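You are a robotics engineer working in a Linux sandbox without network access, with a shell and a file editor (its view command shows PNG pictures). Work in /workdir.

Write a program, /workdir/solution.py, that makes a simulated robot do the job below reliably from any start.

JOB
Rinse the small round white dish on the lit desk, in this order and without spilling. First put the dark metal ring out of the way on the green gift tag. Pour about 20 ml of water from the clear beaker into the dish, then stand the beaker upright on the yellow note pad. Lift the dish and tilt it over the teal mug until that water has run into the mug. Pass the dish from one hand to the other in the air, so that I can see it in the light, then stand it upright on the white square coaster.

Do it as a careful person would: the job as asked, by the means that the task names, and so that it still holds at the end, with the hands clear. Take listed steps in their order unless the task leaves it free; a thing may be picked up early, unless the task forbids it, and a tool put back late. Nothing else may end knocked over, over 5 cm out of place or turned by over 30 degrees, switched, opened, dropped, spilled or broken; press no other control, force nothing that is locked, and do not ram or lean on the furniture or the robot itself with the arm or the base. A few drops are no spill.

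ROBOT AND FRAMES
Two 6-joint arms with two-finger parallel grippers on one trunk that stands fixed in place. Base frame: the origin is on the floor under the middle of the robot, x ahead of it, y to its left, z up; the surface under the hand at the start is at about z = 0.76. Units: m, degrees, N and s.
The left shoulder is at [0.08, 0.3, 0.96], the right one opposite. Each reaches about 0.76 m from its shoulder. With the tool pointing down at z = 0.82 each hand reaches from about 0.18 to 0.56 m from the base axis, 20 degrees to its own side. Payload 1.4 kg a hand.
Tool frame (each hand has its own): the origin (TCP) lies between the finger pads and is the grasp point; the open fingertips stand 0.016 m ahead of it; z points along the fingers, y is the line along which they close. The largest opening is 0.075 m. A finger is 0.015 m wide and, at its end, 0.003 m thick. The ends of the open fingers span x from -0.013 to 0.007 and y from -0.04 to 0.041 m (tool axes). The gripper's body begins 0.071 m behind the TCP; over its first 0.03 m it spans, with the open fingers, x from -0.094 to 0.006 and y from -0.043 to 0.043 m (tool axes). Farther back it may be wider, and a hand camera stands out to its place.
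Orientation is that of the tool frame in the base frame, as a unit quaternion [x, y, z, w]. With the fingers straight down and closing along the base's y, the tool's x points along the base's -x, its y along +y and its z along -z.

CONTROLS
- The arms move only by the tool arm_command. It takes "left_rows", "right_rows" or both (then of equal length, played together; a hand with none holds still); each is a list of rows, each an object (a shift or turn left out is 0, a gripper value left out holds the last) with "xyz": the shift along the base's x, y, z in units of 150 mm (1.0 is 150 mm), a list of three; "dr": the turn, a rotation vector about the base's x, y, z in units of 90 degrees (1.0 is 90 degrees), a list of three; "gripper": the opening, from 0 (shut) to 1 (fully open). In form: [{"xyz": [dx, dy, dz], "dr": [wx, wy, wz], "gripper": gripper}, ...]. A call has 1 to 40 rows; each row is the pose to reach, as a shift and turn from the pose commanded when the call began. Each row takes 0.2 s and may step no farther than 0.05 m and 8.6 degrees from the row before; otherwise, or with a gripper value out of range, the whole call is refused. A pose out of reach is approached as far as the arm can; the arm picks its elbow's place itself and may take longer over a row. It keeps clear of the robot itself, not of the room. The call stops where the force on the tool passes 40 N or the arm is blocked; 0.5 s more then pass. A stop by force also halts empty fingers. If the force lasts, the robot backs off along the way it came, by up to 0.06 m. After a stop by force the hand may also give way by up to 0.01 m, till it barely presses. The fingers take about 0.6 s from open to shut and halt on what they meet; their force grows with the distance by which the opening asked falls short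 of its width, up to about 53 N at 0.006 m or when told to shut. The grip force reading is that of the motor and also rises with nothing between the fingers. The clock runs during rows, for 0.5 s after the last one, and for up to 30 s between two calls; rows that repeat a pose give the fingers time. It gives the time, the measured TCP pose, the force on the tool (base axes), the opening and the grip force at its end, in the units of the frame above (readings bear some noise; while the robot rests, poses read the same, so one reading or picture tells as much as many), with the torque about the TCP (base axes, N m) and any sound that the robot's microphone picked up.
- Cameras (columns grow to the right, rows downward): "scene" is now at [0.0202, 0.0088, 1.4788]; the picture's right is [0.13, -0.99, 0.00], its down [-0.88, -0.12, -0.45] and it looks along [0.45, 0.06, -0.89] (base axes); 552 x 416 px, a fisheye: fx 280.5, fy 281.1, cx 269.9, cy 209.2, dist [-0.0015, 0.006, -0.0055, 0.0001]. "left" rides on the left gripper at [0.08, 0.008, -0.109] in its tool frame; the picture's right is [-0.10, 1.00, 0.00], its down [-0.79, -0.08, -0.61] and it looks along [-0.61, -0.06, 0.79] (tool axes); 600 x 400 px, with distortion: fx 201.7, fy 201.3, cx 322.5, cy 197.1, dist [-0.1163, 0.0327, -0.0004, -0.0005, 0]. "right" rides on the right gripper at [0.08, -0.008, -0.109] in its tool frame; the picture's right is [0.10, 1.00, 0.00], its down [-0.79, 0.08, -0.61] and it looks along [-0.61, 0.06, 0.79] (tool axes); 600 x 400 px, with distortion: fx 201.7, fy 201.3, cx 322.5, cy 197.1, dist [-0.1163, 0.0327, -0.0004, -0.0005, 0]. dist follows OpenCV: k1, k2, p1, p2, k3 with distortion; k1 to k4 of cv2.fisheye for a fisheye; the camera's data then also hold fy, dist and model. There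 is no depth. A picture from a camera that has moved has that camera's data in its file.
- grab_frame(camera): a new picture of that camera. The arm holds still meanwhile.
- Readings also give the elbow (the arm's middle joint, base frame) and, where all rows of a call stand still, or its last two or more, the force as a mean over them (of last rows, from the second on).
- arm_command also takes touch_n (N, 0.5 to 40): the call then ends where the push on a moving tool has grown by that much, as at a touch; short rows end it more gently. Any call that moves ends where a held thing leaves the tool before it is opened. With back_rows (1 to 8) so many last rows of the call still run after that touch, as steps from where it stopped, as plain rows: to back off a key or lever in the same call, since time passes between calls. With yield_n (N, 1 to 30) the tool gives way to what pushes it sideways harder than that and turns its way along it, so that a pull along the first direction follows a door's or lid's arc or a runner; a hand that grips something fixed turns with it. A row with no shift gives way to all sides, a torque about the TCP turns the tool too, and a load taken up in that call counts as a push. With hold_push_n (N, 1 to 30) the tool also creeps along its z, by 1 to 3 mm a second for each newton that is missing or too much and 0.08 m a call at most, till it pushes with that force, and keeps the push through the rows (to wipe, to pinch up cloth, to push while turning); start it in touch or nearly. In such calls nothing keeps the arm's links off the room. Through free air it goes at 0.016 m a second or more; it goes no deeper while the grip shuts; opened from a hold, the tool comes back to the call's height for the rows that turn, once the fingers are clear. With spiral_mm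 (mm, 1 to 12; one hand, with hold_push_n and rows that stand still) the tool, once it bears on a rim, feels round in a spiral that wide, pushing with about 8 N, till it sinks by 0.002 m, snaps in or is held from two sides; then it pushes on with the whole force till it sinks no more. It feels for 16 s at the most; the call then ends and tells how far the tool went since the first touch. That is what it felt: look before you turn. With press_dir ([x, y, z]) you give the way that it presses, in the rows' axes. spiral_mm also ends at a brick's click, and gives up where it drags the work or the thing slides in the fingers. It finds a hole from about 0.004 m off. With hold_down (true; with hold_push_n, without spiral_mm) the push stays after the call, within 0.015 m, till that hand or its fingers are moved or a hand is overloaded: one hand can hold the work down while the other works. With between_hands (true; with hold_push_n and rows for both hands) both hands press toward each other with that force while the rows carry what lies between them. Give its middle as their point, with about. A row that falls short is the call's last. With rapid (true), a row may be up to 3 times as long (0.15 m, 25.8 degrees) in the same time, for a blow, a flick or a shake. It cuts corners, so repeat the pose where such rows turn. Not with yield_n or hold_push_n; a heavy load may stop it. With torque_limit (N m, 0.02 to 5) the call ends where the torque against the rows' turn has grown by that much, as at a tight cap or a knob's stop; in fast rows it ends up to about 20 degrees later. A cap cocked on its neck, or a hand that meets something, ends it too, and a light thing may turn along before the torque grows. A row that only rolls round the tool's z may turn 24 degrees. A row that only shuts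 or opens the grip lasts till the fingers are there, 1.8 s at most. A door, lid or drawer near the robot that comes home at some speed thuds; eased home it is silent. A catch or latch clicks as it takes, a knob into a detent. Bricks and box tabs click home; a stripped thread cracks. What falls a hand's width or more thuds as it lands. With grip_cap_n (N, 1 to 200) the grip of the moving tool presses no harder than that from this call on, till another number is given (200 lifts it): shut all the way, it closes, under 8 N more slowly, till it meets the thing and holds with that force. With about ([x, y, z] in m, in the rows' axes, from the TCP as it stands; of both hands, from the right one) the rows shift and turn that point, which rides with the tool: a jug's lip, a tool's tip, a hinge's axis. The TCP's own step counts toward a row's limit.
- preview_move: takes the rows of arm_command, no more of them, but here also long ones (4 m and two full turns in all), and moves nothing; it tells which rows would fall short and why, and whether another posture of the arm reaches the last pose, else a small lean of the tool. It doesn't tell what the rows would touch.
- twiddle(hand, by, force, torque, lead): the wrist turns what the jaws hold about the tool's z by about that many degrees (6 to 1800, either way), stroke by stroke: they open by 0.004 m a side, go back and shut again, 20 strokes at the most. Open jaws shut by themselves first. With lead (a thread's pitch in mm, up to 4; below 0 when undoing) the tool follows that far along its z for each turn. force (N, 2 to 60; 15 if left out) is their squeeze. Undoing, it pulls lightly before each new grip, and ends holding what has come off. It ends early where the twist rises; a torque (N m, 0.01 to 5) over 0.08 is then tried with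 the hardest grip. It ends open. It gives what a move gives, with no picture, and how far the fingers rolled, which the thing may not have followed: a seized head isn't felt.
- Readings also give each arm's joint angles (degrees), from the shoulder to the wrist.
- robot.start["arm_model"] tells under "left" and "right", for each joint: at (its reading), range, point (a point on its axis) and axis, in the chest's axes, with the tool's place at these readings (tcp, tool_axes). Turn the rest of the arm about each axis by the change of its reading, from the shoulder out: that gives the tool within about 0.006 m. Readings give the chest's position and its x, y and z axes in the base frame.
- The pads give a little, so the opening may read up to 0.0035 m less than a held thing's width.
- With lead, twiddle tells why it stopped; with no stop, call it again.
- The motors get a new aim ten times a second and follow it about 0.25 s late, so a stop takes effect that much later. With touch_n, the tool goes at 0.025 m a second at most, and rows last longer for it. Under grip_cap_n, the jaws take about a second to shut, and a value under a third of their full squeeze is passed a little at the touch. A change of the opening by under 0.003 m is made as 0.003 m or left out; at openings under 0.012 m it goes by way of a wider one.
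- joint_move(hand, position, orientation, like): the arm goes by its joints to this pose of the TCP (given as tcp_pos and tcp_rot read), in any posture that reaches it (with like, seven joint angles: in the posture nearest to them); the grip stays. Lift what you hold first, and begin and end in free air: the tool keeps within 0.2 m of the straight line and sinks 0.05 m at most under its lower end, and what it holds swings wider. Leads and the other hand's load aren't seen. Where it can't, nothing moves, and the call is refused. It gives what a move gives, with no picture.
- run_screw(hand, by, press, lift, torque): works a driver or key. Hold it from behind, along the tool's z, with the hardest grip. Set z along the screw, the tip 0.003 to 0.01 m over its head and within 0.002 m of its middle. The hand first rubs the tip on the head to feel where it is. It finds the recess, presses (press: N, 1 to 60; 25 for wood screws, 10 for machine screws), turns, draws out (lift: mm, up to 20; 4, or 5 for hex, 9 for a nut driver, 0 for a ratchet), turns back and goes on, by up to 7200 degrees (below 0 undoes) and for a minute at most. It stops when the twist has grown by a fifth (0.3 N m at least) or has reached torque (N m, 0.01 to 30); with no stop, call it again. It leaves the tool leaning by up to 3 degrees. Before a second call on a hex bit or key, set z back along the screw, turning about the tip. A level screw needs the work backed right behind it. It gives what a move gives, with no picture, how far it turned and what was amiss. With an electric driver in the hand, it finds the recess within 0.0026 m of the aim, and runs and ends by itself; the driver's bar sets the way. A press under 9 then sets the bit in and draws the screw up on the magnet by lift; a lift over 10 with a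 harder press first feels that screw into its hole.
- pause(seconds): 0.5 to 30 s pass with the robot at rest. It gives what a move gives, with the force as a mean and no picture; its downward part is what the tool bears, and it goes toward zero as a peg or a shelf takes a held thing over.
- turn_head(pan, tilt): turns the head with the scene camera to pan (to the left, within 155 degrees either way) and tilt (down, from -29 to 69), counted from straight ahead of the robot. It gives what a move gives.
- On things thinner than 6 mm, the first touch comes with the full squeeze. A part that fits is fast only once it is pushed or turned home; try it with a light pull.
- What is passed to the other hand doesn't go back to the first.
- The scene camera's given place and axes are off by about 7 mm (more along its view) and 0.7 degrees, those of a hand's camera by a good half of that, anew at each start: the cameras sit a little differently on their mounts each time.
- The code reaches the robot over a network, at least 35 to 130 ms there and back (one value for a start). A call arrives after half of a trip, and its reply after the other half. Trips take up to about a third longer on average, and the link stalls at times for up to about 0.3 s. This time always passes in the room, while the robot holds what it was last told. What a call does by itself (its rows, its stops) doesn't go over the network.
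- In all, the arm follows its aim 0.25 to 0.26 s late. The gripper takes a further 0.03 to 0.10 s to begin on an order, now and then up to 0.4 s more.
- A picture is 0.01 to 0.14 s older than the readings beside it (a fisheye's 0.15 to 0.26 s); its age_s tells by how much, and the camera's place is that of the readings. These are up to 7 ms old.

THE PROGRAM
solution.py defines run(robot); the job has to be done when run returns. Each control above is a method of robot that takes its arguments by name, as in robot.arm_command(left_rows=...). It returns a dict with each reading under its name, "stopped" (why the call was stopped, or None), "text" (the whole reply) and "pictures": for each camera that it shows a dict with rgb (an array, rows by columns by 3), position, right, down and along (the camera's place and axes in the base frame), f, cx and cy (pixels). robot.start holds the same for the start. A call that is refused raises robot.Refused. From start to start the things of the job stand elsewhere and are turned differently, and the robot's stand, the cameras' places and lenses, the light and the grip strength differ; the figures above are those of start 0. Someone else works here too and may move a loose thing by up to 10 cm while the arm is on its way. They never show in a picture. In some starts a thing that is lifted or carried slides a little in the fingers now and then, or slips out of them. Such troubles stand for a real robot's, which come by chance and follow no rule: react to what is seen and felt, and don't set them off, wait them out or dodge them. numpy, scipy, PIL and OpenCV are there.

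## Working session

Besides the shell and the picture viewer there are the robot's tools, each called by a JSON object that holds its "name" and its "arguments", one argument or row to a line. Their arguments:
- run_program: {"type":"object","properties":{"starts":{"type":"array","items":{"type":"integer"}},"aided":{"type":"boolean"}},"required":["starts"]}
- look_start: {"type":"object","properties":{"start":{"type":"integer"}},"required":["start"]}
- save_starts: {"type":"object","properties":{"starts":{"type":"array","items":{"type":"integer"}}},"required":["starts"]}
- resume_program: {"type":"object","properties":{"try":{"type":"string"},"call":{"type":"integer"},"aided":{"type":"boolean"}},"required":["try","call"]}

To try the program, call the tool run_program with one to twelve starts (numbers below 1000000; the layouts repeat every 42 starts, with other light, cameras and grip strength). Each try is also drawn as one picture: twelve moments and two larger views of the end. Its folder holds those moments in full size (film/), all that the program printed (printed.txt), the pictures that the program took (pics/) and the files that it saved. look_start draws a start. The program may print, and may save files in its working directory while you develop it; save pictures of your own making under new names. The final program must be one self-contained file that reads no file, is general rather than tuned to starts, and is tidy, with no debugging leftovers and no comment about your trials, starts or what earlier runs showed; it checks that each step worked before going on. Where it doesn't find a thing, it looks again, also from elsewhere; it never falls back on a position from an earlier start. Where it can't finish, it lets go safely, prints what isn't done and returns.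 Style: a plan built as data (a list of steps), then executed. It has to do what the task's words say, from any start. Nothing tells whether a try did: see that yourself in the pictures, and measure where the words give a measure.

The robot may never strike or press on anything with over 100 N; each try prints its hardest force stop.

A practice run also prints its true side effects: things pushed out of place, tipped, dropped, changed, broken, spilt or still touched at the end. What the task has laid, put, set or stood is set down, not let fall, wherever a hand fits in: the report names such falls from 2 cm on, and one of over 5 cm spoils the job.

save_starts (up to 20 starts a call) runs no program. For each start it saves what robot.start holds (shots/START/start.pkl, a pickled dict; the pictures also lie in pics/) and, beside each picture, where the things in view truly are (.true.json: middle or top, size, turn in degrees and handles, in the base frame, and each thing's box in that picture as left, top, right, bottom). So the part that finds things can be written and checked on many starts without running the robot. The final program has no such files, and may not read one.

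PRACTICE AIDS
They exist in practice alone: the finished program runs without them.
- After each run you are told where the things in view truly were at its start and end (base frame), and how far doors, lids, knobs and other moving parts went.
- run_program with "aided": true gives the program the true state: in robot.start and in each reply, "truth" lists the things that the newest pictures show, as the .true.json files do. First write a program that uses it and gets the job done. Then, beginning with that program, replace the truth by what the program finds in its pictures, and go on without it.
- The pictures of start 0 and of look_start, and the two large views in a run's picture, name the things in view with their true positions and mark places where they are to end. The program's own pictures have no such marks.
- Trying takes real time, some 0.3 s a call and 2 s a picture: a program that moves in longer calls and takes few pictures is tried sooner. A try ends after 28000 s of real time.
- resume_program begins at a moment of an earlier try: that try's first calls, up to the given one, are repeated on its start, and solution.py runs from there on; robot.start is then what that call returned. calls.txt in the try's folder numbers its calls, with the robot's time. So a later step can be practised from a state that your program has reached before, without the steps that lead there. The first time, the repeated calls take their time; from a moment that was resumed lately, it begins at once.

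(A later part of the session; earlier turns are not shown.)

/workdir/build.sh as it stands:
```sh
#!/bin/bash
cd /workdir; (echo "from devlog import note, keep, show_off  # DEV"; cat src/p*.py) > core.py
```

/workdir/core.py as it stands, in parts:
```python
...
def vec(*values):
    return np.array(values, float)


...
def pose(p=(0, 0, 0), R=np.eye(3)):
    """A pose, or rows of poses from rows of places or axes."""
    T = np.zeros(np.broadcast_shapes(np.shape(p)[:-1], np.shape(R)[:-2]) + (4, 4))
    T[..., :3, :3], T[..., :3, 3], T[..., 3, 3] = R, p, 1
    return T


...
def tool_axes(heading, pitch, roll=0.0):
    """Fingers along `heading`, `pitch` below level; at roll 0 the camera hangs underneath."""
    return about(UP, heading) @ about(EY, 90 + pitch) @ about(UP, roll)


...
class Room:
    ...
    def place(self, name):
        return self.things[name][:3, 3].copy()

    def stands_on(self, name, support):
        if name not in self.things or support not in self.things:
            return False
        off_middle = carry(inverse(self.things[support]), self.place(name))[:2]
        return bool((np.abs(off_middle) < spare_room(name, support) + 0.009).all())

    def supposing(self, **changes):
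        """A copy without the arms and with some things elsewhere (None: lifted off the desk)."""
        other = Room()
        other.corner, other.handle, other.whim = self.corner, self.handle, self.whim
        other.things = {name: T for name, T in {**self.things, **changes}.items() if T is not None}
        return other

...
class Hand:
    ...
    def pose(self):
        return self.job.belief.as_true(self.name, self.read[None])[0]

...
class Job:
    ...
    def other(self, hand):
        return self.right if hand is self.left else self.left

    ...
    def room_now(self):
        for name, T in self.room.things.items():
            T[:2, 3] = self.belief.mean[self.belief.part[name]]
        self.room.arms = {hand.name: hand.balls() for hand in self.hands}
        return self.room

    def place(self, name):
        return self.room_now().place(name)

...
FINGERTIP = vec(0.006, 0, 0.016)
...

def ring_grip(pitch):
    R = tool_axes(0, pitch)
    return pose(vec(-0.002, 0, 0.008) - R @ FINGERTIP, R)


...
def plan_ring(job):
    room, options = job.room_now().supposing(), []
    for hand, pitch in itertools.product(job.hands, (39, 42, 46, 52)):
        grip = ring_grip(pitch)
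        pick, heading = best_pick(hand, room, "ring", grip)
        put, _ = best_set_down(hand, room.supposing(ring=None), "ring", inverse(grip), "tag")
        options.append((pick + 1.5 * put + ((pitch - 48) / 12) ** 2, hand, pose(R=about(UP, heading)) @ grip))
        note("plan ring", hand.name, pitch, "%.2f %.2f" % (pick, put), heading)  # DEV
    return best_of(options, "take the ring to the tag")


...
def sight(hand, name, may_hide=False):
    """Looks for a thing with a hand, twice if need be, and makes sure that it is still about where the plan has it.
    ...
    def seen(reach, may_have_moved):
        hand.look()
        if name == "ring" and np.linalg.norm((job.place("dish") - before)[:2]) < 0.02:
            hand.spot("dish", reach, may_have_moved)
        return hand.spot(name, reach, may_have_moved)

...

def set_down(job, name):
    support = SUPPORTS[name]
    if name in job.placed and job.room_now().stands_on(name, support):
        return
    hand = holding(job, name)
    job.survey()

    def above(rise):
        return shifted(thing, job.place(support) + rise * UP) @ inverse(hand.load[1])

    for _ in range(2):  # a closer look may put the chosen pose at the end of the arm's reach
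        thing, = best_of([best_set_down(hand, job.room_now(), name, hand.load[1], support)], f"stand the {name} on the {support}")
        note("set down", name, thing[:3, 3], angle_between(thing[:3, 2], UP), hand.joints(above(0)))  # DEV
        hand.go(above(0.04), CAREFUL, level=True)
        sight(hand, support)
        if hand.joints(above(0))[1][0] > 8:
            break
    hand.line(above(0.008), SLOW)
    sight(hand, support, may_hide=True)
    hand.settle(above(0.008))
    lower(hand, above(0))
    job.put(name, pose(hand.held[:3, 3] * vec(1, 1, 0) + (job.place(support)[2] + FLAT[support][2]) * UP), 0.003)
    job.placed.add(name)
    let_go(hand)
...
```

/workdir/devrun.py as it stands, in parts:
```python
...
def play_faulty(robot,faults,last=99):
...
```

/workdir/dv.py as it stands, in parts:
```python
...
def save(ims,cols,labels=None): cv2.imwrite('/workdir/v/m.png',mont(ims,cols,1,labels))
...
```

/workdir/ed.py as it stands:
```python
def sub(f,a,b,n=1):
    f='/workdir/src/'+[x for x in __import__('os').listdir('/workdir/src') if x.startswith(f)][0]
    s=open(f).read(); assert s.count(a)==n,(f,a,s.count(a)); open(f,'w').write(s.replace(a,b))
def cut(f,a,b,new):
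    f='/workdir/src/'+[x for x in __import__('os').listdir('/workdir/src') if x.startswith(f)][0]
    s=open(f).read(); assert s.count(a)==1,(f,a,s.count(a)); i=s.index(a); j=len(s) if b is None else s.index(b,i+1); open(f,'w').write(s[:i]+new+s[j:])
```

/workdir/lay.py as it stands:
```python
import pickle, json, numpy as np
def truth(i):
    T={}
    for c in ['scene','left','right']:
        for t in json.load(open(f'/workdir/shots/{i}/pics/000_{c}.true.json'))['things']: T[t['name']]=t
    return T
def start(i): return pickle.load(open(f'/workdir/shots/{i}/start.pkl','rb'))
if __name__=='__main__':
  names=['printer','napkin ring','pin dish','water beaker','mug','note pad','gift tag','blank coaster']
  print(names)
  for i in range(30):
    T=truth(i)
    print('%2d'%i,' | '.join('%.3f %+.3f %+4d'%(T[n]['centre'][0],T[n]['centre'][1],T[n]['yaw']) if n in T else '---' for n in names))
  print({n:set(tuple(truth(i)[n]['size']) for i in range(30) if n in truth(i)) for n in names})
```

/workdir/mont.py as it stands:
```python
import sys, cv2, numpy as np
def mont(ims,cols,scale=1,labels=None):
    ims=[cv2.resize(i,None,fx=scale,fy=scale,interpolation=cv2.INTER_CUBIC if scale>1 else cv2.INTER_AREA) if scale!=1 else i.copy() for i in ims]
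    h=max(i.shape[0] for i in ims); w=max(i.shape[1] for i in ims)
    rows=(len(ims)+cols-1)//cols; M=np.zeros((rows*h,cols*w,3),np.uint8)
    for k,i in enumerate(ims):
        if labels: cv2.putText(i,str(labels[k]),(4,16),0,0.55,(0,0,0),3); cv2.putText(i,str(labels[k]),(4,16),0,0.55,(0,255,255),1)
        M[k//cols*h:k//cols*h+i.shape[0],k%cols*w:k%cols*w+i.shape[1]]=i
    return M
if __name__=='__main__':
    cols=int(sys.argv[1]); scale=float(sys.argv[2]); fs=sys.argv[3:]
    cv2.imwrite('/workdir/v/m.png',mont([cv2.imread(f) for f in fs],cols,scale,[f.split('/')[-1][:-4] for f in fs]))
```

{"name": "run_program", "arguments": {
  "starts": [42,45,50,55,60,65]
}}

```text
start 42: the program ran to its end; ended at 335 s after 196 calls; force stops 0; side effects: none; picture: runs/030_start42/film.png
truly, at the start (base frame, m): napkin ring middle [0.47, 0.03, 0.773], turned -90.0 degrees; gift tag middle [0.699, 0.128, 0.761], turned -168.0 degrees; water beaker middle [0.47, 0.17, 0.815], turned -90.0 degrees; pin dish middle [0.47, 0.03, 0.773], turned -90.0 degrees; note pad middle [0.565, 0.165, 0.766], turned -90.0 degrees; mug middle [0.477, -0.115, 0.807], turned 60.0 degrees; blank coaster middle [0.679, -0.014, 0.762], turned 77.0 degrees; bookplate middle [0.55, -0.4, 0.761], turned -94.0 degrees; copy paper stack middle [0.587, 0.36, 0.776], turned -90.0 degrees; desk light switch middle [0.638, -0.158, 0.866], slid to 0.012 (shut 0.0, open 0.012); stapler head middle [0.518, -0.54, 0.808], turned to -0.0 degrees (shut 0.0, open 12.0); stapler middle [0.52, -0.54, 0.78], turned -90.0 degrees; desk top drawer middle [0.597, 0.223, 0.663], slid to 0.0 (shut 0.0, open 0.368); printer test page button middle [0.68, 0.465, 0.912], slid to -0.0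 (shut 0.0, open 0.002); printer power button middle [0.68, 0.495, 0.912], slid to -0.0 (shut 0.0, open 0.002); printer middle [0.661, 0.36, 0.834], turned -90.0 degrees
truly, at the end (base frame, m): napkin ring middle [0.696, 0.128, 0.77], turned -46.0 degrees; gift tag middle [0.699, 0.128, 0.761], turned -168.0 degrees; water beaker middle [0.566, 0.164, 0.827], turned -76.0 degrees; pin dish middle [0.677, -0.013, 0.777], turned 159.0 degrees; note pad middle [0.565, 0.165, 0.766], turned -90.0 degrees; mug middle [0.477, -0.115, 0.807], turned 60.0 degrees; blank coaster middle [0.679, -0.014, 0.762], turned 77.0 degrees; stapler head middle [0.518, -0.54, 0.808], turned to -0.0 degrees (shut 0.0, open 12.0); bookplate middle [0.55, -0.4, 0.761], turned -94.0 degrees; stapler middle [0.52, -0.54, 0.78], turned -90.0 degrees; copy paper stack middle [0.587, 0.36, 0.776], turned -90.0 degrees; hole punch lever middle [0.537, -0.67, 0.883], turned to -0.0 degrees (shut 0.0, open 32.0); printer test page button middle [0.68, 0.465, 0.912], slid to -0.0 (shut 0.0, open 0.002); printer power button middle [0.68, 0.495, 0.912], slid to -0.0 (shut 0.0, open 0.002); hole punch ram middle [0.56, -0.67, 0.797], slid to -0.0 (shut 0.0, open 0.016); hole punch middle [0.55, -0.67, 0.791], turned -90.0 degrees
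truly, parts that move: desk light switch slides from 0 (shut) to 12 (open) mm: 12 at the start, 12 to 12 on the way, 12 at the end; stapler head turns from 0 (shut) to 12 (open) degrees: -0 at the start, -0 to -0 on the way, -0 at the end; desk top drawer slides from 0 (shut) to 368 (open) mm: 0 at the start, 0 to 0 on the way, 0 at the end; printer test page button slides from 0 (shut) to 2 (open) mm: -0 at the start, -0 to -0 on the way, -0 at the end; printer power button slides from 0 (shut) to 2 (open) mm: -0 at the start, -0 to -0 on the way, -0 at the end; hole punch lever turns from 0 (shut) to 32 (open) degrees: -0 at the start, -0 to -0 on the way, -0 at the end; desk middle drawer slides from 0 (shut) to 368 (open) mm: 0 at the start, 0 to 0 on the way, 0 at the end; hole punch ram slides from 0 (shut) to 16 (open) mm: -0 at the start, -0 to -0 on the way, -0 at the end
Setback in 'put the ring on the gift tag': the left arm was stopped: the held thing left the tool.
Setback in 'stand the beaker on the note pad': the pad is not where it was.
Setback in 'stand the beaker on the note pad': the pad is not where it was.
Setback in 'stand the beaker on the note pad': the pad is not where it was.

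start 45: the program ran to its end; ended at 329 s after 186 calls; force stops 0; side effects: none; picture: runs/030_start45/film.png
truly, at the start (base frame, m): napkin ring middle [0.42, -0.02, 0.773], turned -90.0 degrees; gift tag middle [0.548, -0.009, 0.761], turned -70.0 degrees; water beaker middle [0.42, 0.12, 0.815], turned -90.0 degrees; pin dish middle [0.42, -0.02, 0.773], turned -90.0 degrees; note pad middle [0.515, 0.085, 0.766], turned 83.0 degrees; mug middle [0.401, -0.215, 0.807], turned -176.0 degrees; blank coaster middle [0.655, -0.022, 0.762], turned -179.0 degrees; copy paper stack middle [0.537, 0.31, 0.776], turned -90.0 degrees; desk light switch middle [0.588, -0.208, 0.866], slid to 0.012 (shut 0.0, open 0.012); bookplate middle [0.5, -0.45, 0.761], turned -94.0 degrees; printer test page button middle [0.63, 0.415, 0.912], slid to -0.0 (shut 0.0, open 0.002); printer power button middle [0.63, 0.445, 0.912], slid to -0.0 (shut 0.0, open 0.002); desk top drawer middle [0.547, 0.173, 0.663], slid to 0.0 (shut 0.0, open 0.368); printer middle [0.611, 0.31, 0.834], turned -90.0 degrees; stapler head middle [0.468, -0.59, 0.808], turned to -0.0 degrees (shut 0.0, open 12.0); stapler middle [0.47, -0.59, 0.78], turned -90.0 degrees
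truly, at the end (base frame, m): napkin ring middle [0.552, -0.007, 0.77], turned -95.0 degrees; gift tag middle [0.548, -0.009, 0.761], turned -70.0 degrees; water beaker middle [0.516, 0.086, 0.827], turned 16.0 degrees; pin dish middle [0.648, -0.023, 0.777], turned 144.0 degrees; note pad middle [0.515, 0.085, 0.766], turned 83.0 degrees; mug middle [0.401, -0.215, 0.807], turned -176.0 degrees; blank coaster middle [0.653, -0.022, 0.762], turned -179.0 degrees; bookplate middle [0.5, -0.45, 0.761], turned -94.0 degrees; copy paper stack middle [0.537, 0.31, 0.776], turned -90.0 degrees; stapler head middle [0.468, -0.59, 0.808], turned to -0.0 degrees (shut 0.0, open 12.0); printer test page button middle [0.63, 0.415, 0.912], slid to -0.0 (shut 0.0, open 0.002); stapler middle [0.47, -0.59, 0.78], turned -90.0 degrees; printer power button middle [0.63, 0.445, 0.912], slid to -0.0 (shut 0.0, open 0.002); hole punch lever middle [0.487, -0.72, 0.883], turned to -0.0 degrees (shut 0.0, open 32.0); printer middle [0.611, 0.31, 0.834], turned -90.0 degrees
truly, parts that move: desk light switch slides from 0 (shut) to 12 (open) mm: 12 at the start, 12 to 12 on the way, 12 at the end; printer test page button slides from 0 (shut) to 2 (open) mm: -0 at the start, -0 to -0 on the way, -0 at the end; printer power button slides from 0 (shut) to 2 (open) mm: -0 at the start, -0 to -0 on the way, -0 at the end; desk top drawer slides from 0 (shut) to 368 (open) mm: 0 at the start, 0 to 0 on the way, 0 at the end; stapler head turns from 0 (shut) to 12 (open) degrees: -0 at the start, -0 to -0 on the way, -0 at the end; desk middle drawer slides from 0 (shut) to 368 (open) mm: 0 at the start, 0 to 0 on the way, 0 at the end; hole punch ram slides from 0 (shut) to 16 (open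) mm: -0 at the start, -0 to -0 on the way, -0 at the end; hole punch lever turns from 0 (shut) to 32 (open) degrees: -0 at the start, -0 to -0 on the way, -0 at the end
Setback in 'put the ring on the gift tag': the right arm was stopped: the held thing left the tool.
Setback in 'pour 20 ml into the dish': the beaker has slid in the fingers.

start 50: the program ran to its end; ended at 273 s after 160 calls; force stops 0; side effects: none; picture: runs/030_start50/film.png
truly, at the start (base frame, m): napkin ring middle [0.42, -0.02, 0.773], turned -90.0 degrees; gift tag middle [0.624, 0.044, 0.761], turned 66.0 degrees; water beaker middle [0.42, 0.12, 0.815], turned -90.0 degrees; pin dish middle [0.42, -0.02, 0.773], turned -90.0 degrees; note pad middle [0.515, 0.115, 0.766], turned -90.0 degrees; mug middle [0.427, -0.179, 0.807], turned -130.0 degrees; blank coaster middle [0.614, -0.087, 0.762], turned -101.0 degrees; copy paper stack middle [0.537, 0.31, 0.776], turned -90.0 degrees; desk light switch middle [0.588, -0.208, 0.866], slid to 0.012 (shut 0.0, open 0.012); bookplate middle [0.5, -0.45, 0.761], turned -94.0 degrees; printer test page button middle [0.63, 0.415, 0.912], slid to -0.0 (shut 0.0, open 0.002); printer power button middle [0.63, 0.445, 0.912], slid to -0.0 (shut 0.0, open 0.002); desk top drawer middle [0.547, 0.173, 0.663], slid to 0.0 (shut 0.0, open 0.368); printer middle [0.611, 0.31, 0.834], turned -90.0 degrees; stapler head middle [0.468, -0.59, 0.808], turned to -0.0 degrees (shut 0.0, open 12.0); stapler middle [0.47, -0.59, 0.78], turned -90.0 degrees
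truly, at the end (base frame, m): napkin ring middle [0.627, 0.043, 0.77], turned -88.0 degrees; gift tag middle [0.624, 0.044, 0.761], turned 66.0 degrees; water beaker middle [0.398, 0.131, 0.815], turned -20.0 degrees; pin dish middle [0.419, -0.02, 0.773], turned -89.0 degrees; note pad middle [0.515, 0.115, 0.766], turned -90.0 degrees; mug middle [0.427, -0.179, 0.807], turned -130.0 degrees; blank coaster middle [0.614, -0.087, 0.762], turned -101.0 degrees; bookplate middle [0.5, -0.45, 0.761], turned -94.0 degrees; copy paper stack middle [0.537, 0.31, 0.776], turned -90.0 degrees; stapler head middle [0.468, -0.59, 0.808], turned to -0.0 degrees (shut 0.0, open 12.0); folded glasses middle [0.43, 0.61, 0.781], turned -140.0 degrees; printer test page button middle [0.63, 0.415, 0.912], slid to -0.0 (shut 0.0, open 0.002); printer power button middle [0.63, 0.445, 0.912], slid to -0.0 (shut 0.0, open 0.002); computer power button middle [0.488, 0.65, 0.874], slid to -0.0 (shut 0.0, open 0.002); stapler middle [0.47, -0.59, 0.78], turned -90.0 degrees; desk light switch middle [0.588, -0.208, 0.866], slid to 0.012 (shut 0.0, open 0.012)
truly, parts that move: desk light switch slides from 0 (shut) to 12 (open) mm: 12 at the start, 12 to 12 on the way, 12 at the end; printer test page button slides from 0 (shut) to 2 (open) mm: -0 at the start, -0 to -0 on the way, -0 at the end; printer power button slides from 0 (shut) to 2 (open) mm: -0 at the start, -0 to -0 on the way, -0 at the end; desk top drawer slides from 0 (shut) to 368 (open) mm: 0 at the start, 0 to 0 on the way, 0 at the end; stapler head turns from 0 (shut) to 12 (open) degrees: -0 at the start, -0 to -0 on the way, -0 at the end; desk middle drawer slides from 0 (shut) to 368 (open) mm: 0 at the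 start, 0 to 0 on the way, 0 at the end; hole punch ram slides from 0 (shut) to 16 (open) mm: -0 at the start, -0 to -0 on the way, -0 at the end; hole punch lever turns from 0 (shut) to 32 (open) degrees: -0 at the start, -0 to -0 on the way, -0 at the end
Setback in 'put the ring on the gift tag': the left arm was stopped: the held thing left the tool.
Setback in 'stand the beaker on the note pad': the pad is not where it was.
Setback in 'stand the beaker on the note pad': the pad is not where it was.
Setback in 'stand the beaker on the note pad': the pad is not where it was.
Setback in 'stand the beaker on the note pad': the pad is not where it was.
Setback in 'stand the beaker on the note pad': the pad is not where it was.
Setback in 'stand the beaker on the note pad': the pad is not where it was.
gave up stand the beaker on the note pad

start 55: the program ran to its end; ended at 288 s after 161 calls; force stops 0; side effects: none; picture: runs/030_start55/film.png
truly, at the start (base frame, m): napkin ring middle [0.42, 0.03, 0.773], turned -90.0 degrees; gift tag middle [0.673, 0.07, 0.761], turned -71.0 degrees; water beaker middle [0.42, 0.17, 0.815], turned -90.0 degrees; pin dish middle [0.42, 0.03, 0.773], turned -90.0 degrees; note pad middle [0.515, 0.165, 0.766], turned -90.0 degrees; mug middle [0.473, -0.153, 0.807], turned 177.0 degrees; blank coaster middle [0.624, -0.059, 0.762], turned 179.0 degrees; copy paper stack middle [0.537, 0.36, 0.776], turned -90.0 degrees; bookplate middle [0.5, -0.4, 0.761], turned -94.0 degrees; desk light switch middle [0.588, -0.158, 0.866], slid to 0.012 (shut 0.0, open 0.012); stapler head middle [0.468, -0.54, 0.808], turned to -0.0 degrees (shut 0.0, open 12.0); stapler middle [0.47, -0.54, 0.78], turned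 -90.0 degrees; desk top drawer middle [0.547, 0.223, 0.663], slid to 0.0 (shut 0.0, open 0.368); printer test page button middle [0.63, 0.465, 0.912], slid to -0.0 (shut 0.0, open 0.002); printer power button middle [0.63, 0.495, 0.912], slid to -0.0 (shut 0.0, open 0.002); printer middle [0.611, 0.36, 0.834], turned -90.0 degrees
truly, at the end (base frame, m): napkin ring middle [0.682, 0.069, 0.77], turned -59.0 degrees; gift tag middle [0.673, 0.07, 0.761], turned -71.0 degrees; water beaker middle [0.518, 0.166, 0.827], turned -51.0 degrees; pin dish middle [0.626, -0.06, 0.777], turned 0.0 degrees; note pad middle [0.515, 0.165, 0.766], turned -90.0 degrees; mug middle [0.473, -0.153, 0.807], turned 177.0 degrees; blank coaster middle [0.624, -0.059, 0.762], turned 179.0 degrees; stapler head middle [0.468, -0.54, 0.808], turned to -0.0 degrees (shut 0.0, open 12.0); bookplate middle [0.5, -0.4, 0.761], turned -94.0 degrees; copy paper stack middle [0.537, 0.36, 0.776], turned -90.0 degrees; stapler middle [0.47, -0.54, 0.78], turned -90.0 degrees; printer test page button middle [0.63, 0.465, 0.912], slid to -0.0 (shut 0.0, open 0.002); printer power button middle [0.63, 0.495, 0.912], slid to -0.0 (shut 0.0, open 0.002); hole punch lever middle [0.487, -0.67, 0.883], turned to -0.0 degrees (shut 0.0, open 32.0); desk light switch middle [0.588, -0.158, 0.866], slid to 0.012 (shut 0.0, open 0.012); hole punch ram middle [0.51, -0.67, 0.797], slid to -0.0 (shut 0.0, open 0.016)
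truly, parts that move: desk light switch slides from 0 (shut) to 12 (open) mm: 12 at the start, 12 to 12 on the way, 12 at the end; stapler head turns from 0 (shut) to 12 (open) degrees: -0 at the start, -0 to -0 on the way, -0 at the end; desk top drawer slides from 0 (shut) to 368 (open) mm: 0 at the start, 0 to 0 on the way, 0 at the end; printer test page button slides from 0 (shut) to 2 (open) mm: -0 at the start, -0 to -0 on the way, -0 at the end; printer power button slides from 0 (shut) to 2 (open) mm: -0 at the start, -0 to -0 on the way, -0 at the end; hole punch lever turns from 0 (shut) to 32 (open) degrees: -0 at the start, -0 to -0 on the way, -0 at the end; hole punch ram slides from 0 (shut) to 16 (open) mm: -0 at the start, -0 to -0 on the way, -0 at the end; desk middle drawer slides from 0 (shut) to 368 (open) mm: 0 at the start, 0 to 0 on the way, 0 at the end
Setback in 'put the ring on the gift tag': the left arm was stopped: the held thing left the tool.

start 60: the program ran to its end; ended at 127 s after 67 calls; force stops 0; side effects: ring was dropped, not set down; picture: runs/030_start60/film.png
truly, at the start (base frame, m): napkin ring middle [0.47, -0.02, 0.773], turned -90.0 degrees; gift tag middle [0.699, -0.029, 0.761], turned -20.0 degrees; water beaker middle [0.427, 0.083, 0.815], turned -7.0 degrees; pin dish middle [0.47, -0.02, 0.773], turned -90.0 degrees; note pad middle [0.565, 0.115, 0.766], turned -90.0 degrees; mug middle [0.496, -0.204, 0.807], turned 88.0 degrees; blank coaster middle [0.623, -0.142, 0.762], turned -177.0 degrees; copy paper stack middle [0.587, 0.31, 0.776], turned -90.0 degrees; bookplate middle [0.55, -0.45, 0.761], turned -94.0 degrees; desk light switch middle [0.638, -0.208,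 0.866], slid to 0.012 (shut 0.0, open 0.012); printer power button middle [0.68, 0.445, 0.912], slid to -0.0 (shut 0.0, open 0.002); stapler head middle [0.518, -0.59, 0.808], turned to -0.0 degrees (shut 0.0, open 12.0); desk top drawer middle [0.597, 0.173, 0.663], slid to 0.0 (shut 0.0, open 0.368); stapler middle [0.52, -0.59, 0.78], turned -90.0 degrees; folded glasses middle [0.48, 0.61, 0.781], turned -140.0 degrees; printer middle [0.661, 0.31, 0.834], turned -90.0 degrees
truly, at the end (base frame, m): napkin ring middle [0.711, -0.014, 0.77], turned 175.0 degrees; gift tag middle [0.699, -0.029, 0.761], turned -21.0 degrees; water beaker middle [0.427, 0.083, 0.815], turned -7.0 degrees; pin dish middle [0.47, -0.02, 0.773], turned -90.0 degrees; note pad middle [0.565, 0.115, 0.766], turned -90.0 degrees; mug middle [0.496, -0.204, 0.807], turned 88.0 degrees; blank coaster middle [0.623, -0.142, 0.762], turned -177.0 degrees; bookplate middle [0.55, -0.45, 0.761], turned -94.0 degrees; stapler head middle [0.518, -0.59, 0.808], turned to -0.0 degrees (shut 0.0, open 12.0); copy paper stack middle [0.587, 0.31, 0.776], turned -90.0 degrees; stapler middle [0.52, -0.59, 0.78], turned -90.0 degrees; computer power button middle [0.538, 0.65, 0.874], slid to -0.0 (shut 0.0, open 0.002); printer test page button middle [0.68, 0.415, 0.912], slid to -0.0 (shut 0.0, open 0.002); printer power button middle [0.68, 0.445, 0.912], slid to -0.0 (shut 0.0, open 0.002); desk light switch middle [0.638, -0.208, 0.866], slid to 0.012 (shut 0.0, open 0.012); hole punch lever middle [0.537, -0.72, 0.883], turned to -0.0 degrees (shut 0.0, open 32.0)
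truly, parts that move: desk light switch slides from 0 (shut) to 12 (open) mm: 12 at the start, 12 to 12 on the way, 12 at the end; printer power button slides from 0 (shut) to 2 (open) mm: -0 at the start, -0 to -0 on the way, -0 at the end; stapler head turns from 0 (shut) to 12 (open) degrees: -0 at the start, -0 to -0 on the way, -0 at the end; desk top drawer slides from 0 (shut) to 368 (open) mm: 0 at the start, 0 to 0 on the way, 0 at the end; computer power button slides from 0 (shut) to 2 (open) mm: -0 at the start, -0 to -0 on the way, -0 at the end; hole punch lever turns from 0 (shut) to 32 (open) degrees: -0 at the start, -0 to -0 on the way, -0 at the end; desk middle drawer slides from 0 (shut) to 368 (open) mm: 0 at the start, 0 to 0 on the way, 0 at the end; printer test page button slides from 0 (shut) to 2 (open) mm: -0 at the start, -0 to -0 on the way, -0 at the end
Setback in 'put the ring on the gift tag': the right arm was stopped: the held thing left the tool.
Setback in 'put the ring on the gift tag': the right fingers missed the ring.
Setback in 'put the ring on the gift tag': there is no room to take the ring to the tag.
Setback in 'put the ring on the gift tag': there is no room to take the ring to the tag.
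Setback in 'put the ring on the gift tag': there is no room to take the ring to the tag.
Setback in 'put the ring on the gift tag': there is no room to take the ring to the tag.
gave up put the ring on the gift tag

start 65: the program ran to its end; ended at 304 s after 165 calls; force stops 0; side effects: none; picture: runs/030_start65/film.png
truly, at the start (base frame, m): napkin ring middle [0.42, 0.03, 0.773], turned -90.0 degrees; gift tag middle [0.644, 0.113, 0.761], turned 42.0 degrees; water beaker middle [0.369, 0.132, 0.815], turned -89.0 degrees; pin dish middle [0.42, 0.03, 0.773], turned -90.0 degrees; note pad middle [0.533, 0.121, 0.766], turned -123.0 degrees; mug middle [0.402, -0.151, 0.807], turned 140.0 degrees; blank coaster middle [0.667, -0.041, 0.762], turned 126.0 degrees; bookplate middle [0.5, -0.4, 0.761], turned -94.0 degrees; copy paper stack middle [0.537, 0.36, 0.776], turned -90.0 degrees; desk light switch middle [0.588, -0.158, 0.866], slid to 0.012 (shut 0.0, open 0.012); stapler head middle [0.468, -0.54, 0.808], turned to -0.0 degrees (shut 0.0, open 12.0); stapler middle [0.47, -0.54, 0.78], turned -90.0 degrees; printer test page button middle [0.63, 0.465, 0.912], slid to -0.0 (shut 0.0, open 0.002); desk top drawer middle [0.547, 0.223, 0.663], slid to 0.0 (shut 0.0, open 0.368); printer power button middle [0.63, 0.495, 0.912], slid to -0.0 (shut 0.0, open 0.002); printer middle [0.611, 0.36, 0.834], turned -90.0 degrees
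truly, at the end (base frame, m): napkin ring middle [0.643, 0.109, 0.77], turned -120.0 degrees; gift tag middle [0.644, 0.113, 0.761], turned 42.0 degrees; water beaker middle [0.534, 0.121, 0.827], turned -51.0 degrees; pin dish middle [0.659, -0.049, 0.777], turned 156.0 degrees; note pad middle [0.533, 0.121, 0.766], turned -123.0 degrees; mug middle [0.402, -0.151, 0.807], turned 141.0 degrees; blank coaster middle [0.667, -0.041, 0.762], turned 126.0 degrees; stapler head middle [0.468, -0.54, 0.808], turned to -0.0 degrees (shut 0.0, open 12.0); bookplate middle [0.5, -0.4, 0.761], turned -94.0 degrees; copy paper stack middle [0.537, 0.36, 0.776], turned -90.0 degrees; stapler middle [0.47, -0.54, 0.78], turned -90.0 degrees; printer test page button middle [0.63, 0.465, 0.912], slid to -0.0 (shut 0.0, open 0.002); printer power button middle [0.63, 0.495, 0.912], slid to -0.0 (shut 0.0, open 0.002); hole punch lever middle [0.487, -0.67, 0.883], turned to -0.0 degrees (shut 0.0, open 32.0); hole punch ram middle [0.51, -0.67, 0.797], slid to -0.0 (shut 0.0, open 0.016); hole punch middle [0.5, -0.67, 0.791], turned -90.0 degrees
truly, parts that move: desk light switch slides from 0 (shut) to 12 (open) mm: 12 at the start, 12 to 12 on the way, 12 at the end; stapler head turns from 0 (shut) to 12 (open) degrees: -0 at the start, -0 to -0 on the way, -0 at the end; printer test page button slides from 0 (shut) to 2 (open) mm: -0 at the start, -0 to -0 on the way, -0 at the end; desk top drawer slides from 0 (shut) to 368 (open) mm: 0 at the start, 0 to 0 on the way, 0 at the end; printer power button slides from 0 (shut) to 2 (open) mm: -0 at the start, -0 to -0 on the way, -0 at the end; hole punch lever turns from 0 (shut) to 32 (open) degrees: -0 at the start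, -0 to -0 on the way, -0 at the end; hole punch ram slides from 0 (shut) to 16 (open) mm: -0 at the start, -0 to -0 on the way, -0 at the end; desk middle drawer slides from 0 (shut) to 368 (open) mm: 0 at the start, 0 to 0 on the way, 0 at the end
Setback in 'put the ring on the gift tag': the left arm was stopped: the held thing left the tool.
```

```bash
cd /workdir && for s in 42 45 50 55 60 65; do echo "--- $s"; grep -E "INJECTED|POURED" runs/030_start$s/log.txt | cut -c1-100|tr '\n' ';'; echo; done; awk '/===== 5/{f=1} f' runs/030_start50/log.txt | grep -E "^spot|^held|  > k.*pad|SETBACK|^set down|^hidden" | cut -c1-150 | head -24;  awk '/INJECTED/{f=1} f' runs/030_start60/log.txt | grep -E "^spot|^held|  > k.*ring|SETBACK|^plan|^drive|^grip|survey ring" | cut -c1-150 | head -44
```

```text
--- 42
INJECTED ring gap 0.0 [0.4563, 0.0211, 0.8451];INJECTED beaker gap 0.068 [0.4725, 0.1648, 0.8614];POURED 14.6 trim -0.6;POURED 19.1 trim -0.3;INJECTED dish gap 0.002 [0.4375, 0.0514, 0.8117];
--- 45
INJECTED ring gap 0.0 [0.4163, -0.0229, 0.8245];INJECTED beaker gap 0.0674 [0.4196, 0.1141, 0.86];POURED 8.5 trim 0.5;POURED 21.3 trim 0.2;INJECTED dish gap 0.0022 [0.3796, -0.0083, 0.8114];
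--- 50
INJECTED ring gap 0.0 [0.4127, -0.024, 0.8358];INJECTED beaker gap 0.0664 [0.4193, 0.1127, 0.8473];POURED 12.6 trim -0.3;POURED 20.2 trim -0.4;
--- 55
INJECTED ring gap 0.0 [0.412, 0.0288, 0.8322];INJECTED beaker gap 0.0666 [0.425, 0.1645, 0.8401];POURED 14.7 trim -0.7;POURED 17.4 trim 0.3;INJECTED dish gap 0.0021 [0.3986, -0.0034, 0.7957];
--- 60
INJECTED ring gap 0.0 [0.6788, -0.0309, 0.8431];
--- 65
INJECTED ring gap 0.0 [0.6343, 0.1173, 0.8203];INJECTED beaker gap 0.0676 [0.3826, 0.1342, 0.8216];POURED 10.6 trim 0.1;POURED 19.2 trim 0.2;INJECTED dish gap 0.002 [0.4081, 0.0674, 0.7774];
set down beaker [ 0.    -0.001  0.012] 0.0 (array([[ 23.3898,  27.6356, 125.0807, -36.3551,  94.7907,   6.6083]]), array([49.9193]))
held left beaker score 0.78 moved [0. 0. 0.] [0. 0. 0.] gap 0.0664
  > k057_left_pad
spot left pad score 0.14 off [-4.8  4.3  1.9] sd [3.5 1.6 1.6]
held left beaker score 0.79 moved [0. 0. 0.] [0. 0. 0.] gap 0.0664
  > k059_left_pad
spot left pad score 0.22 off [38.9  0.7 -4.9] sd [5.6 0.8 2.5]
SETBACK stand the beaker on the note pad the pad is not where it was
set down beaker [ 0.    -0.001  0.012] 0.0 (array([[ 23.3928,  27.6347, 125.1202, -36.4346,  94.7862,   6.5975]]), array([49.8798]))
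held left beaker score 0.73 moved [ 0.1 -0.1 -0.2] [-0.1  0.1  0.1] gap 0.0664
  > k063_left_pad
spot left pad score 0.14 off [-3.9  0.9  1.3] sd [3.5 1.6 1.6]
held left beaker score 0.72 moved [0. 0. 0.] [0. 0. 0.] gap 0.0664
  > k065_left_pad
spot left pad score 0.22 off [38.5 -2.  -5.1] sd [5.6 0.8 2.5]
SETBACK stand the beaker on the note pad the pad is not where it was
set down beaker [ 0.    -0.001  0.012] 0.0 (array([[ 23.3284,  27.6551, 125.1753, -36.5812,  94.6667,   6.6498]]), array([49.8247]))
held left beaker score 0.76 moved [0. 0. 0.] [0. 0. 0.] gap 0.0664
  > k069_left_pad
spot left pad score 0.11 off [-2.  -0.1 -0.6] sd [6.  3.3 4.3]
held left beaker score 0.77 moved [0. 0. 0.] [0. 0. 0.] gap 0.0664
  > k071_left_pad
spot left pad score 0.11 off [-2.  -0.1 -0.6] sd [6.  3.3 4.3]
SETBACK stand the beaker on the note pad the pad is not where it was
SETBACK put the ring on the gift tag the right arm was stopped: the held thing left the tool
grip right 0.045 -> 0.0447 0.0 [ 0.6861 -0.0371  0.831 ] [3.3, 1.7, 0.0]
drive right 72.8 to [ 0.6722 -0.0427  0.9192] off [-0.1 -0.  -6.5] [-0.3  0.6 -0.5] bias [ 0.13 -0.2   0.02 -0.12  0.26  0.13] gap 0.0447
drive right 79.2 to [ 0.29 -0.37  0.97] off [-0.  -1.3  3.4] [-0.  -0.3  0. ] bias [ 0.13 -0.2   0.02 -0.12  0.26  0.13] gap 0.0447
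survey ring score 0.97  [ 0.694  -0.0295  0.761 ] 
survey ring score 0.97  [ 0.6941 -0.0296  0.761 ] [ 0. -0.]
plan ring left 39 inf inf -102.46041572222963
plan ring left 42 inf inf -102.46041572222963
plan ring left 46 inf 15.72 -102.46041572222963
plan ring left 52 inf 17.96 -102.46041572222963
plan ring right 39 2.64 2.83 23.10405715113041
plan ring right 42 1.03 1.53 23.10405715113041
plan ring right 46 inf 2.25 -51.895942848869595
plan ring right 52 inf 3.52 -51.895942848869595
drive right 90.2 to [ 0.6713 -0.0392  0.8725] off [ 3.2 -0.9  4. ] [ 0.1 -0.9 -0.1] bias [ 0.21 -0.11  0.09  0.23  0.17  0.24] gap 0.0447
  > k019_right_ring
spot right ring score 0.50 off [-4.7 -3.   3.5] sd [1.4 1.  1.2]
drive right 92.6 to [ 0.684  -0.0339  0.8092] off [ 0.7  0.9 -0.3] [ 0.2  0.2 -0.1] bias [ 0.21 -0.46  0.79 -0.21  0.24  0.08] gap 0.0447
  > k020_right_ring
spot right ring score 0.80 off [-1.1  0.8  0.7] sd [0.9 0.5 0.4]
drive right 95.0 to [ 0.6839 -0.0337  0.7842] off [-1.1  0.3  1.1] [-0.2  0.1  0.2] bias [ 0.21 -0.46  0.79 -0.21  0.24  0.08] gap 0.0447
grip right 0 -> 0.0 43.6 [ 0.6821 -0.0341  0.7807] [-7.9, -3.0, 1.7]
SETBACK put the ring on the gift tag the right fingers missed the ring
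grip right 0.045 -> 0.0456 0.0 [ 0.6817 -0.0335  0.7809] [-5.2, -3.5, 1.6]
drive right 100.1 to [ 0.6682 -0.0394  0.8694] off [-2.3 -0.1 -7.6] [-0.3  0.3 -0.1] bias [ 0.21 -0.47 -0.07  0.4   0.24  0.08] gap 0.0456
drive right 104.9 to [ 0.29 -0.37  0.97] off [ 0.7 -0.2  1.3] [-0.1 -0.1  0.2] bias [ 0.2  -0.52  0.1   0.34  0.28  0.21] gap 0.0456
survey ring score 1.00  [ 0.7157 -0.0133  0.761 ] [23. 17.]
survey ring score 1.00  [ 0.7158 -0.0132  0.761 ] [0. 0.]
plan ring left 39 inf inf -100.53482588508825
plan ring left 42 inf 28.92 -100.53482588508825
plan ring left 46 inf 16.27 -100.53482588508825
plan ring left 52 inf 19.00 -100.53482588508825
plan ring right 39 inf 3.45 -51.380908349844816
plan ring right 42 inf 2.48 -51.380908349844816
plan ring right 46 inf 2.65 -51.380908349844816
plan ring right 52 inf 4.44 -51.380908349844816
SETBACK put the ring on the gift tag there is no room to take the ring to the tag
survey ring score 1.00  [ 0.7163 -0.013   0.761 ] [1. 0.]
survey ring score 1.00  [ 0.7163 -0.013   0.761 ] [1. 0.]
plan ring left 39 inf inf -100.53482588508825
plan ring left 42 inf 28.71 -100.53482588508825
plan ring left 46 inf 15.91 -100.53482588508825
plan ring left 52 inf 17.96 -100.53482588508825
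plan ring right 39 inf 3.06 -51.380908349844816
```

```bash
cd /workdir && python -c "
from dv import *
import glob
fs=['runs/030_start50/k057_left_pad.jpg','runs/030_start50/k069_left_pad.jpg','runs/030_start60/k019_right_ring.jpg','runs/030_start60/k020_right_ring.jpg']
save([cv2.resize(cv2.imread(f),None,fx=.6,fy=.6,interpolation=cv2.INTER_AREA) for f in fs],2,[f[5:-4] for f in fs])"; grep -h "^spot .* pad" runs/02[68]_*/log.txt | awk '{print $5}' | sort -n | head -20 | tr '\n' ' '
```

```text
0.66 0.75 0.79 0.80 0.91 0.95 0.95 0.95 0.95 0.97 0.97 0.97 1.00 1.00 1.00 1.00 1.00 1.00 1.00 1.00 
```

View /workdir/v/m.png

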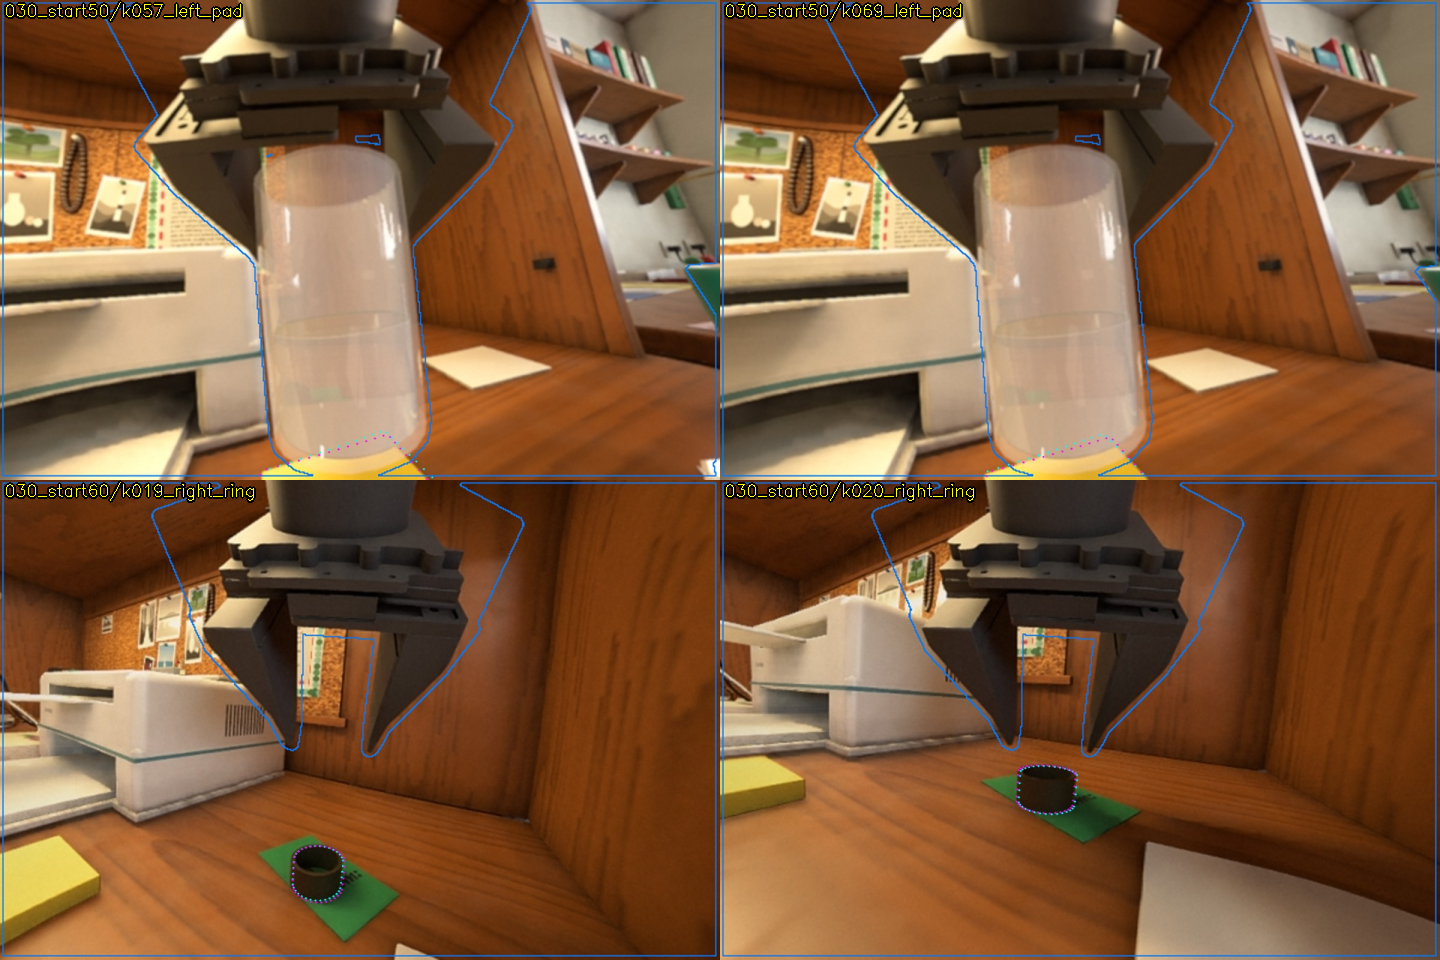

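```bash
cd /workdir && python - <<'P'
from ed import *
sub('p9','''        sight(hand, support)
''','''        sight(hand, support, may_hide=job.attempt > 0)
''')
sub('p9','''    if name in job.placed and job.room_now().stands_on(name, support):
        return
''','''    if job.room_now().stands_on(name, support) and (name in job.placed or job.attempt > 3):
        return job.placed.add(name)
''')
sub('p9','''def set_down(job, name):
''','''def set_down(job, name):
    """Stands a thing on its support. One that has fallen there is set down anew if it can be reached."""
''')
sub('p8','''def ring_grip(pitch):
    R = tool_axes(0, pitch)
    return pose(vec(-0.002, 0, 0.008) - R @ FINGERTIP, R)''','''def ring_grip(pitch, in_dish):
    R = tool_axes(0, pitch)
    return pose(vec(-0.002 if in_dish else 0.004, 0, 0.008) - R @ FINGERTIP, R)''')
sub('p8','''        grip = ring_grip(pitch)
''','''        grip = ring_grip(pitch, room.ring_in_dish())
''')
sub('p4','''    def supposing(self''','''    def ring_in_dish(self):
        return np.linalg.norm((self.place("dish") - self.place("ring"))[:2]) < 0.02

    def supposing(self''')
sub('p9','''        if name == "ring" and np.linalg.norm((job.place("dish") - before)[:2]) < 0.02:''','''        if name == "ring" and job.room.ring_in_dish():''')
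sub('p9','''    if job.room_now().stands_on(name, support) and (name in job.placed or job.attempt > 3):
        return job.placed.add(name)
''','''    if job.room_now().stands_on(name, support) and (name in job.placed or job.attempt > 3):
        job.placed.add(name)
        return
''')
P
./build.sh; grep -n "ring_grip" *.py | grep -v "^core\|^final\|^fallback"; cat > solution.py <<'P'
import sys; sys.path.insert(0,'/workdir')
from devrun import *
import os
def run(robot):
    g=np.random.default_rng(int.from_bytes(os.urandom(4),'big'))
    play_faulty(robot,[dict(name='ring',when=2,frac=g.uniform(.92,.99)),
                       dict(name='beaker',when=1,frac=g.uniform(.3,.4)),
                       dict(name='dish',when=1,frac=g.uniform(.55,.65),open=.02),
                       dict(name='dish',when=int(g.choice([1,2])),frac=g.uniform(.93,.99),open=.02,cond=lambda j:j.passed_to is not None and j.other(j.passed_to).near is None)])
P
grep -n "ring_in_dish" core.py
```

```text
t30.py:6:        for n,g,sup in (('ring',ring_grip(46),'tag'),('beaker',beaker_grip(28,.055),'pad'),('dish',dish_grip(20,1),'coaster'),('dish',dish_grip(20,-1),'coaster')):
592:    def ring_in_dish(self):
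1552:        grip = ring_grip(pitch, room.ring_in_dish())
1807:        if name == "ring" and job.room.ring_in_dish():
```

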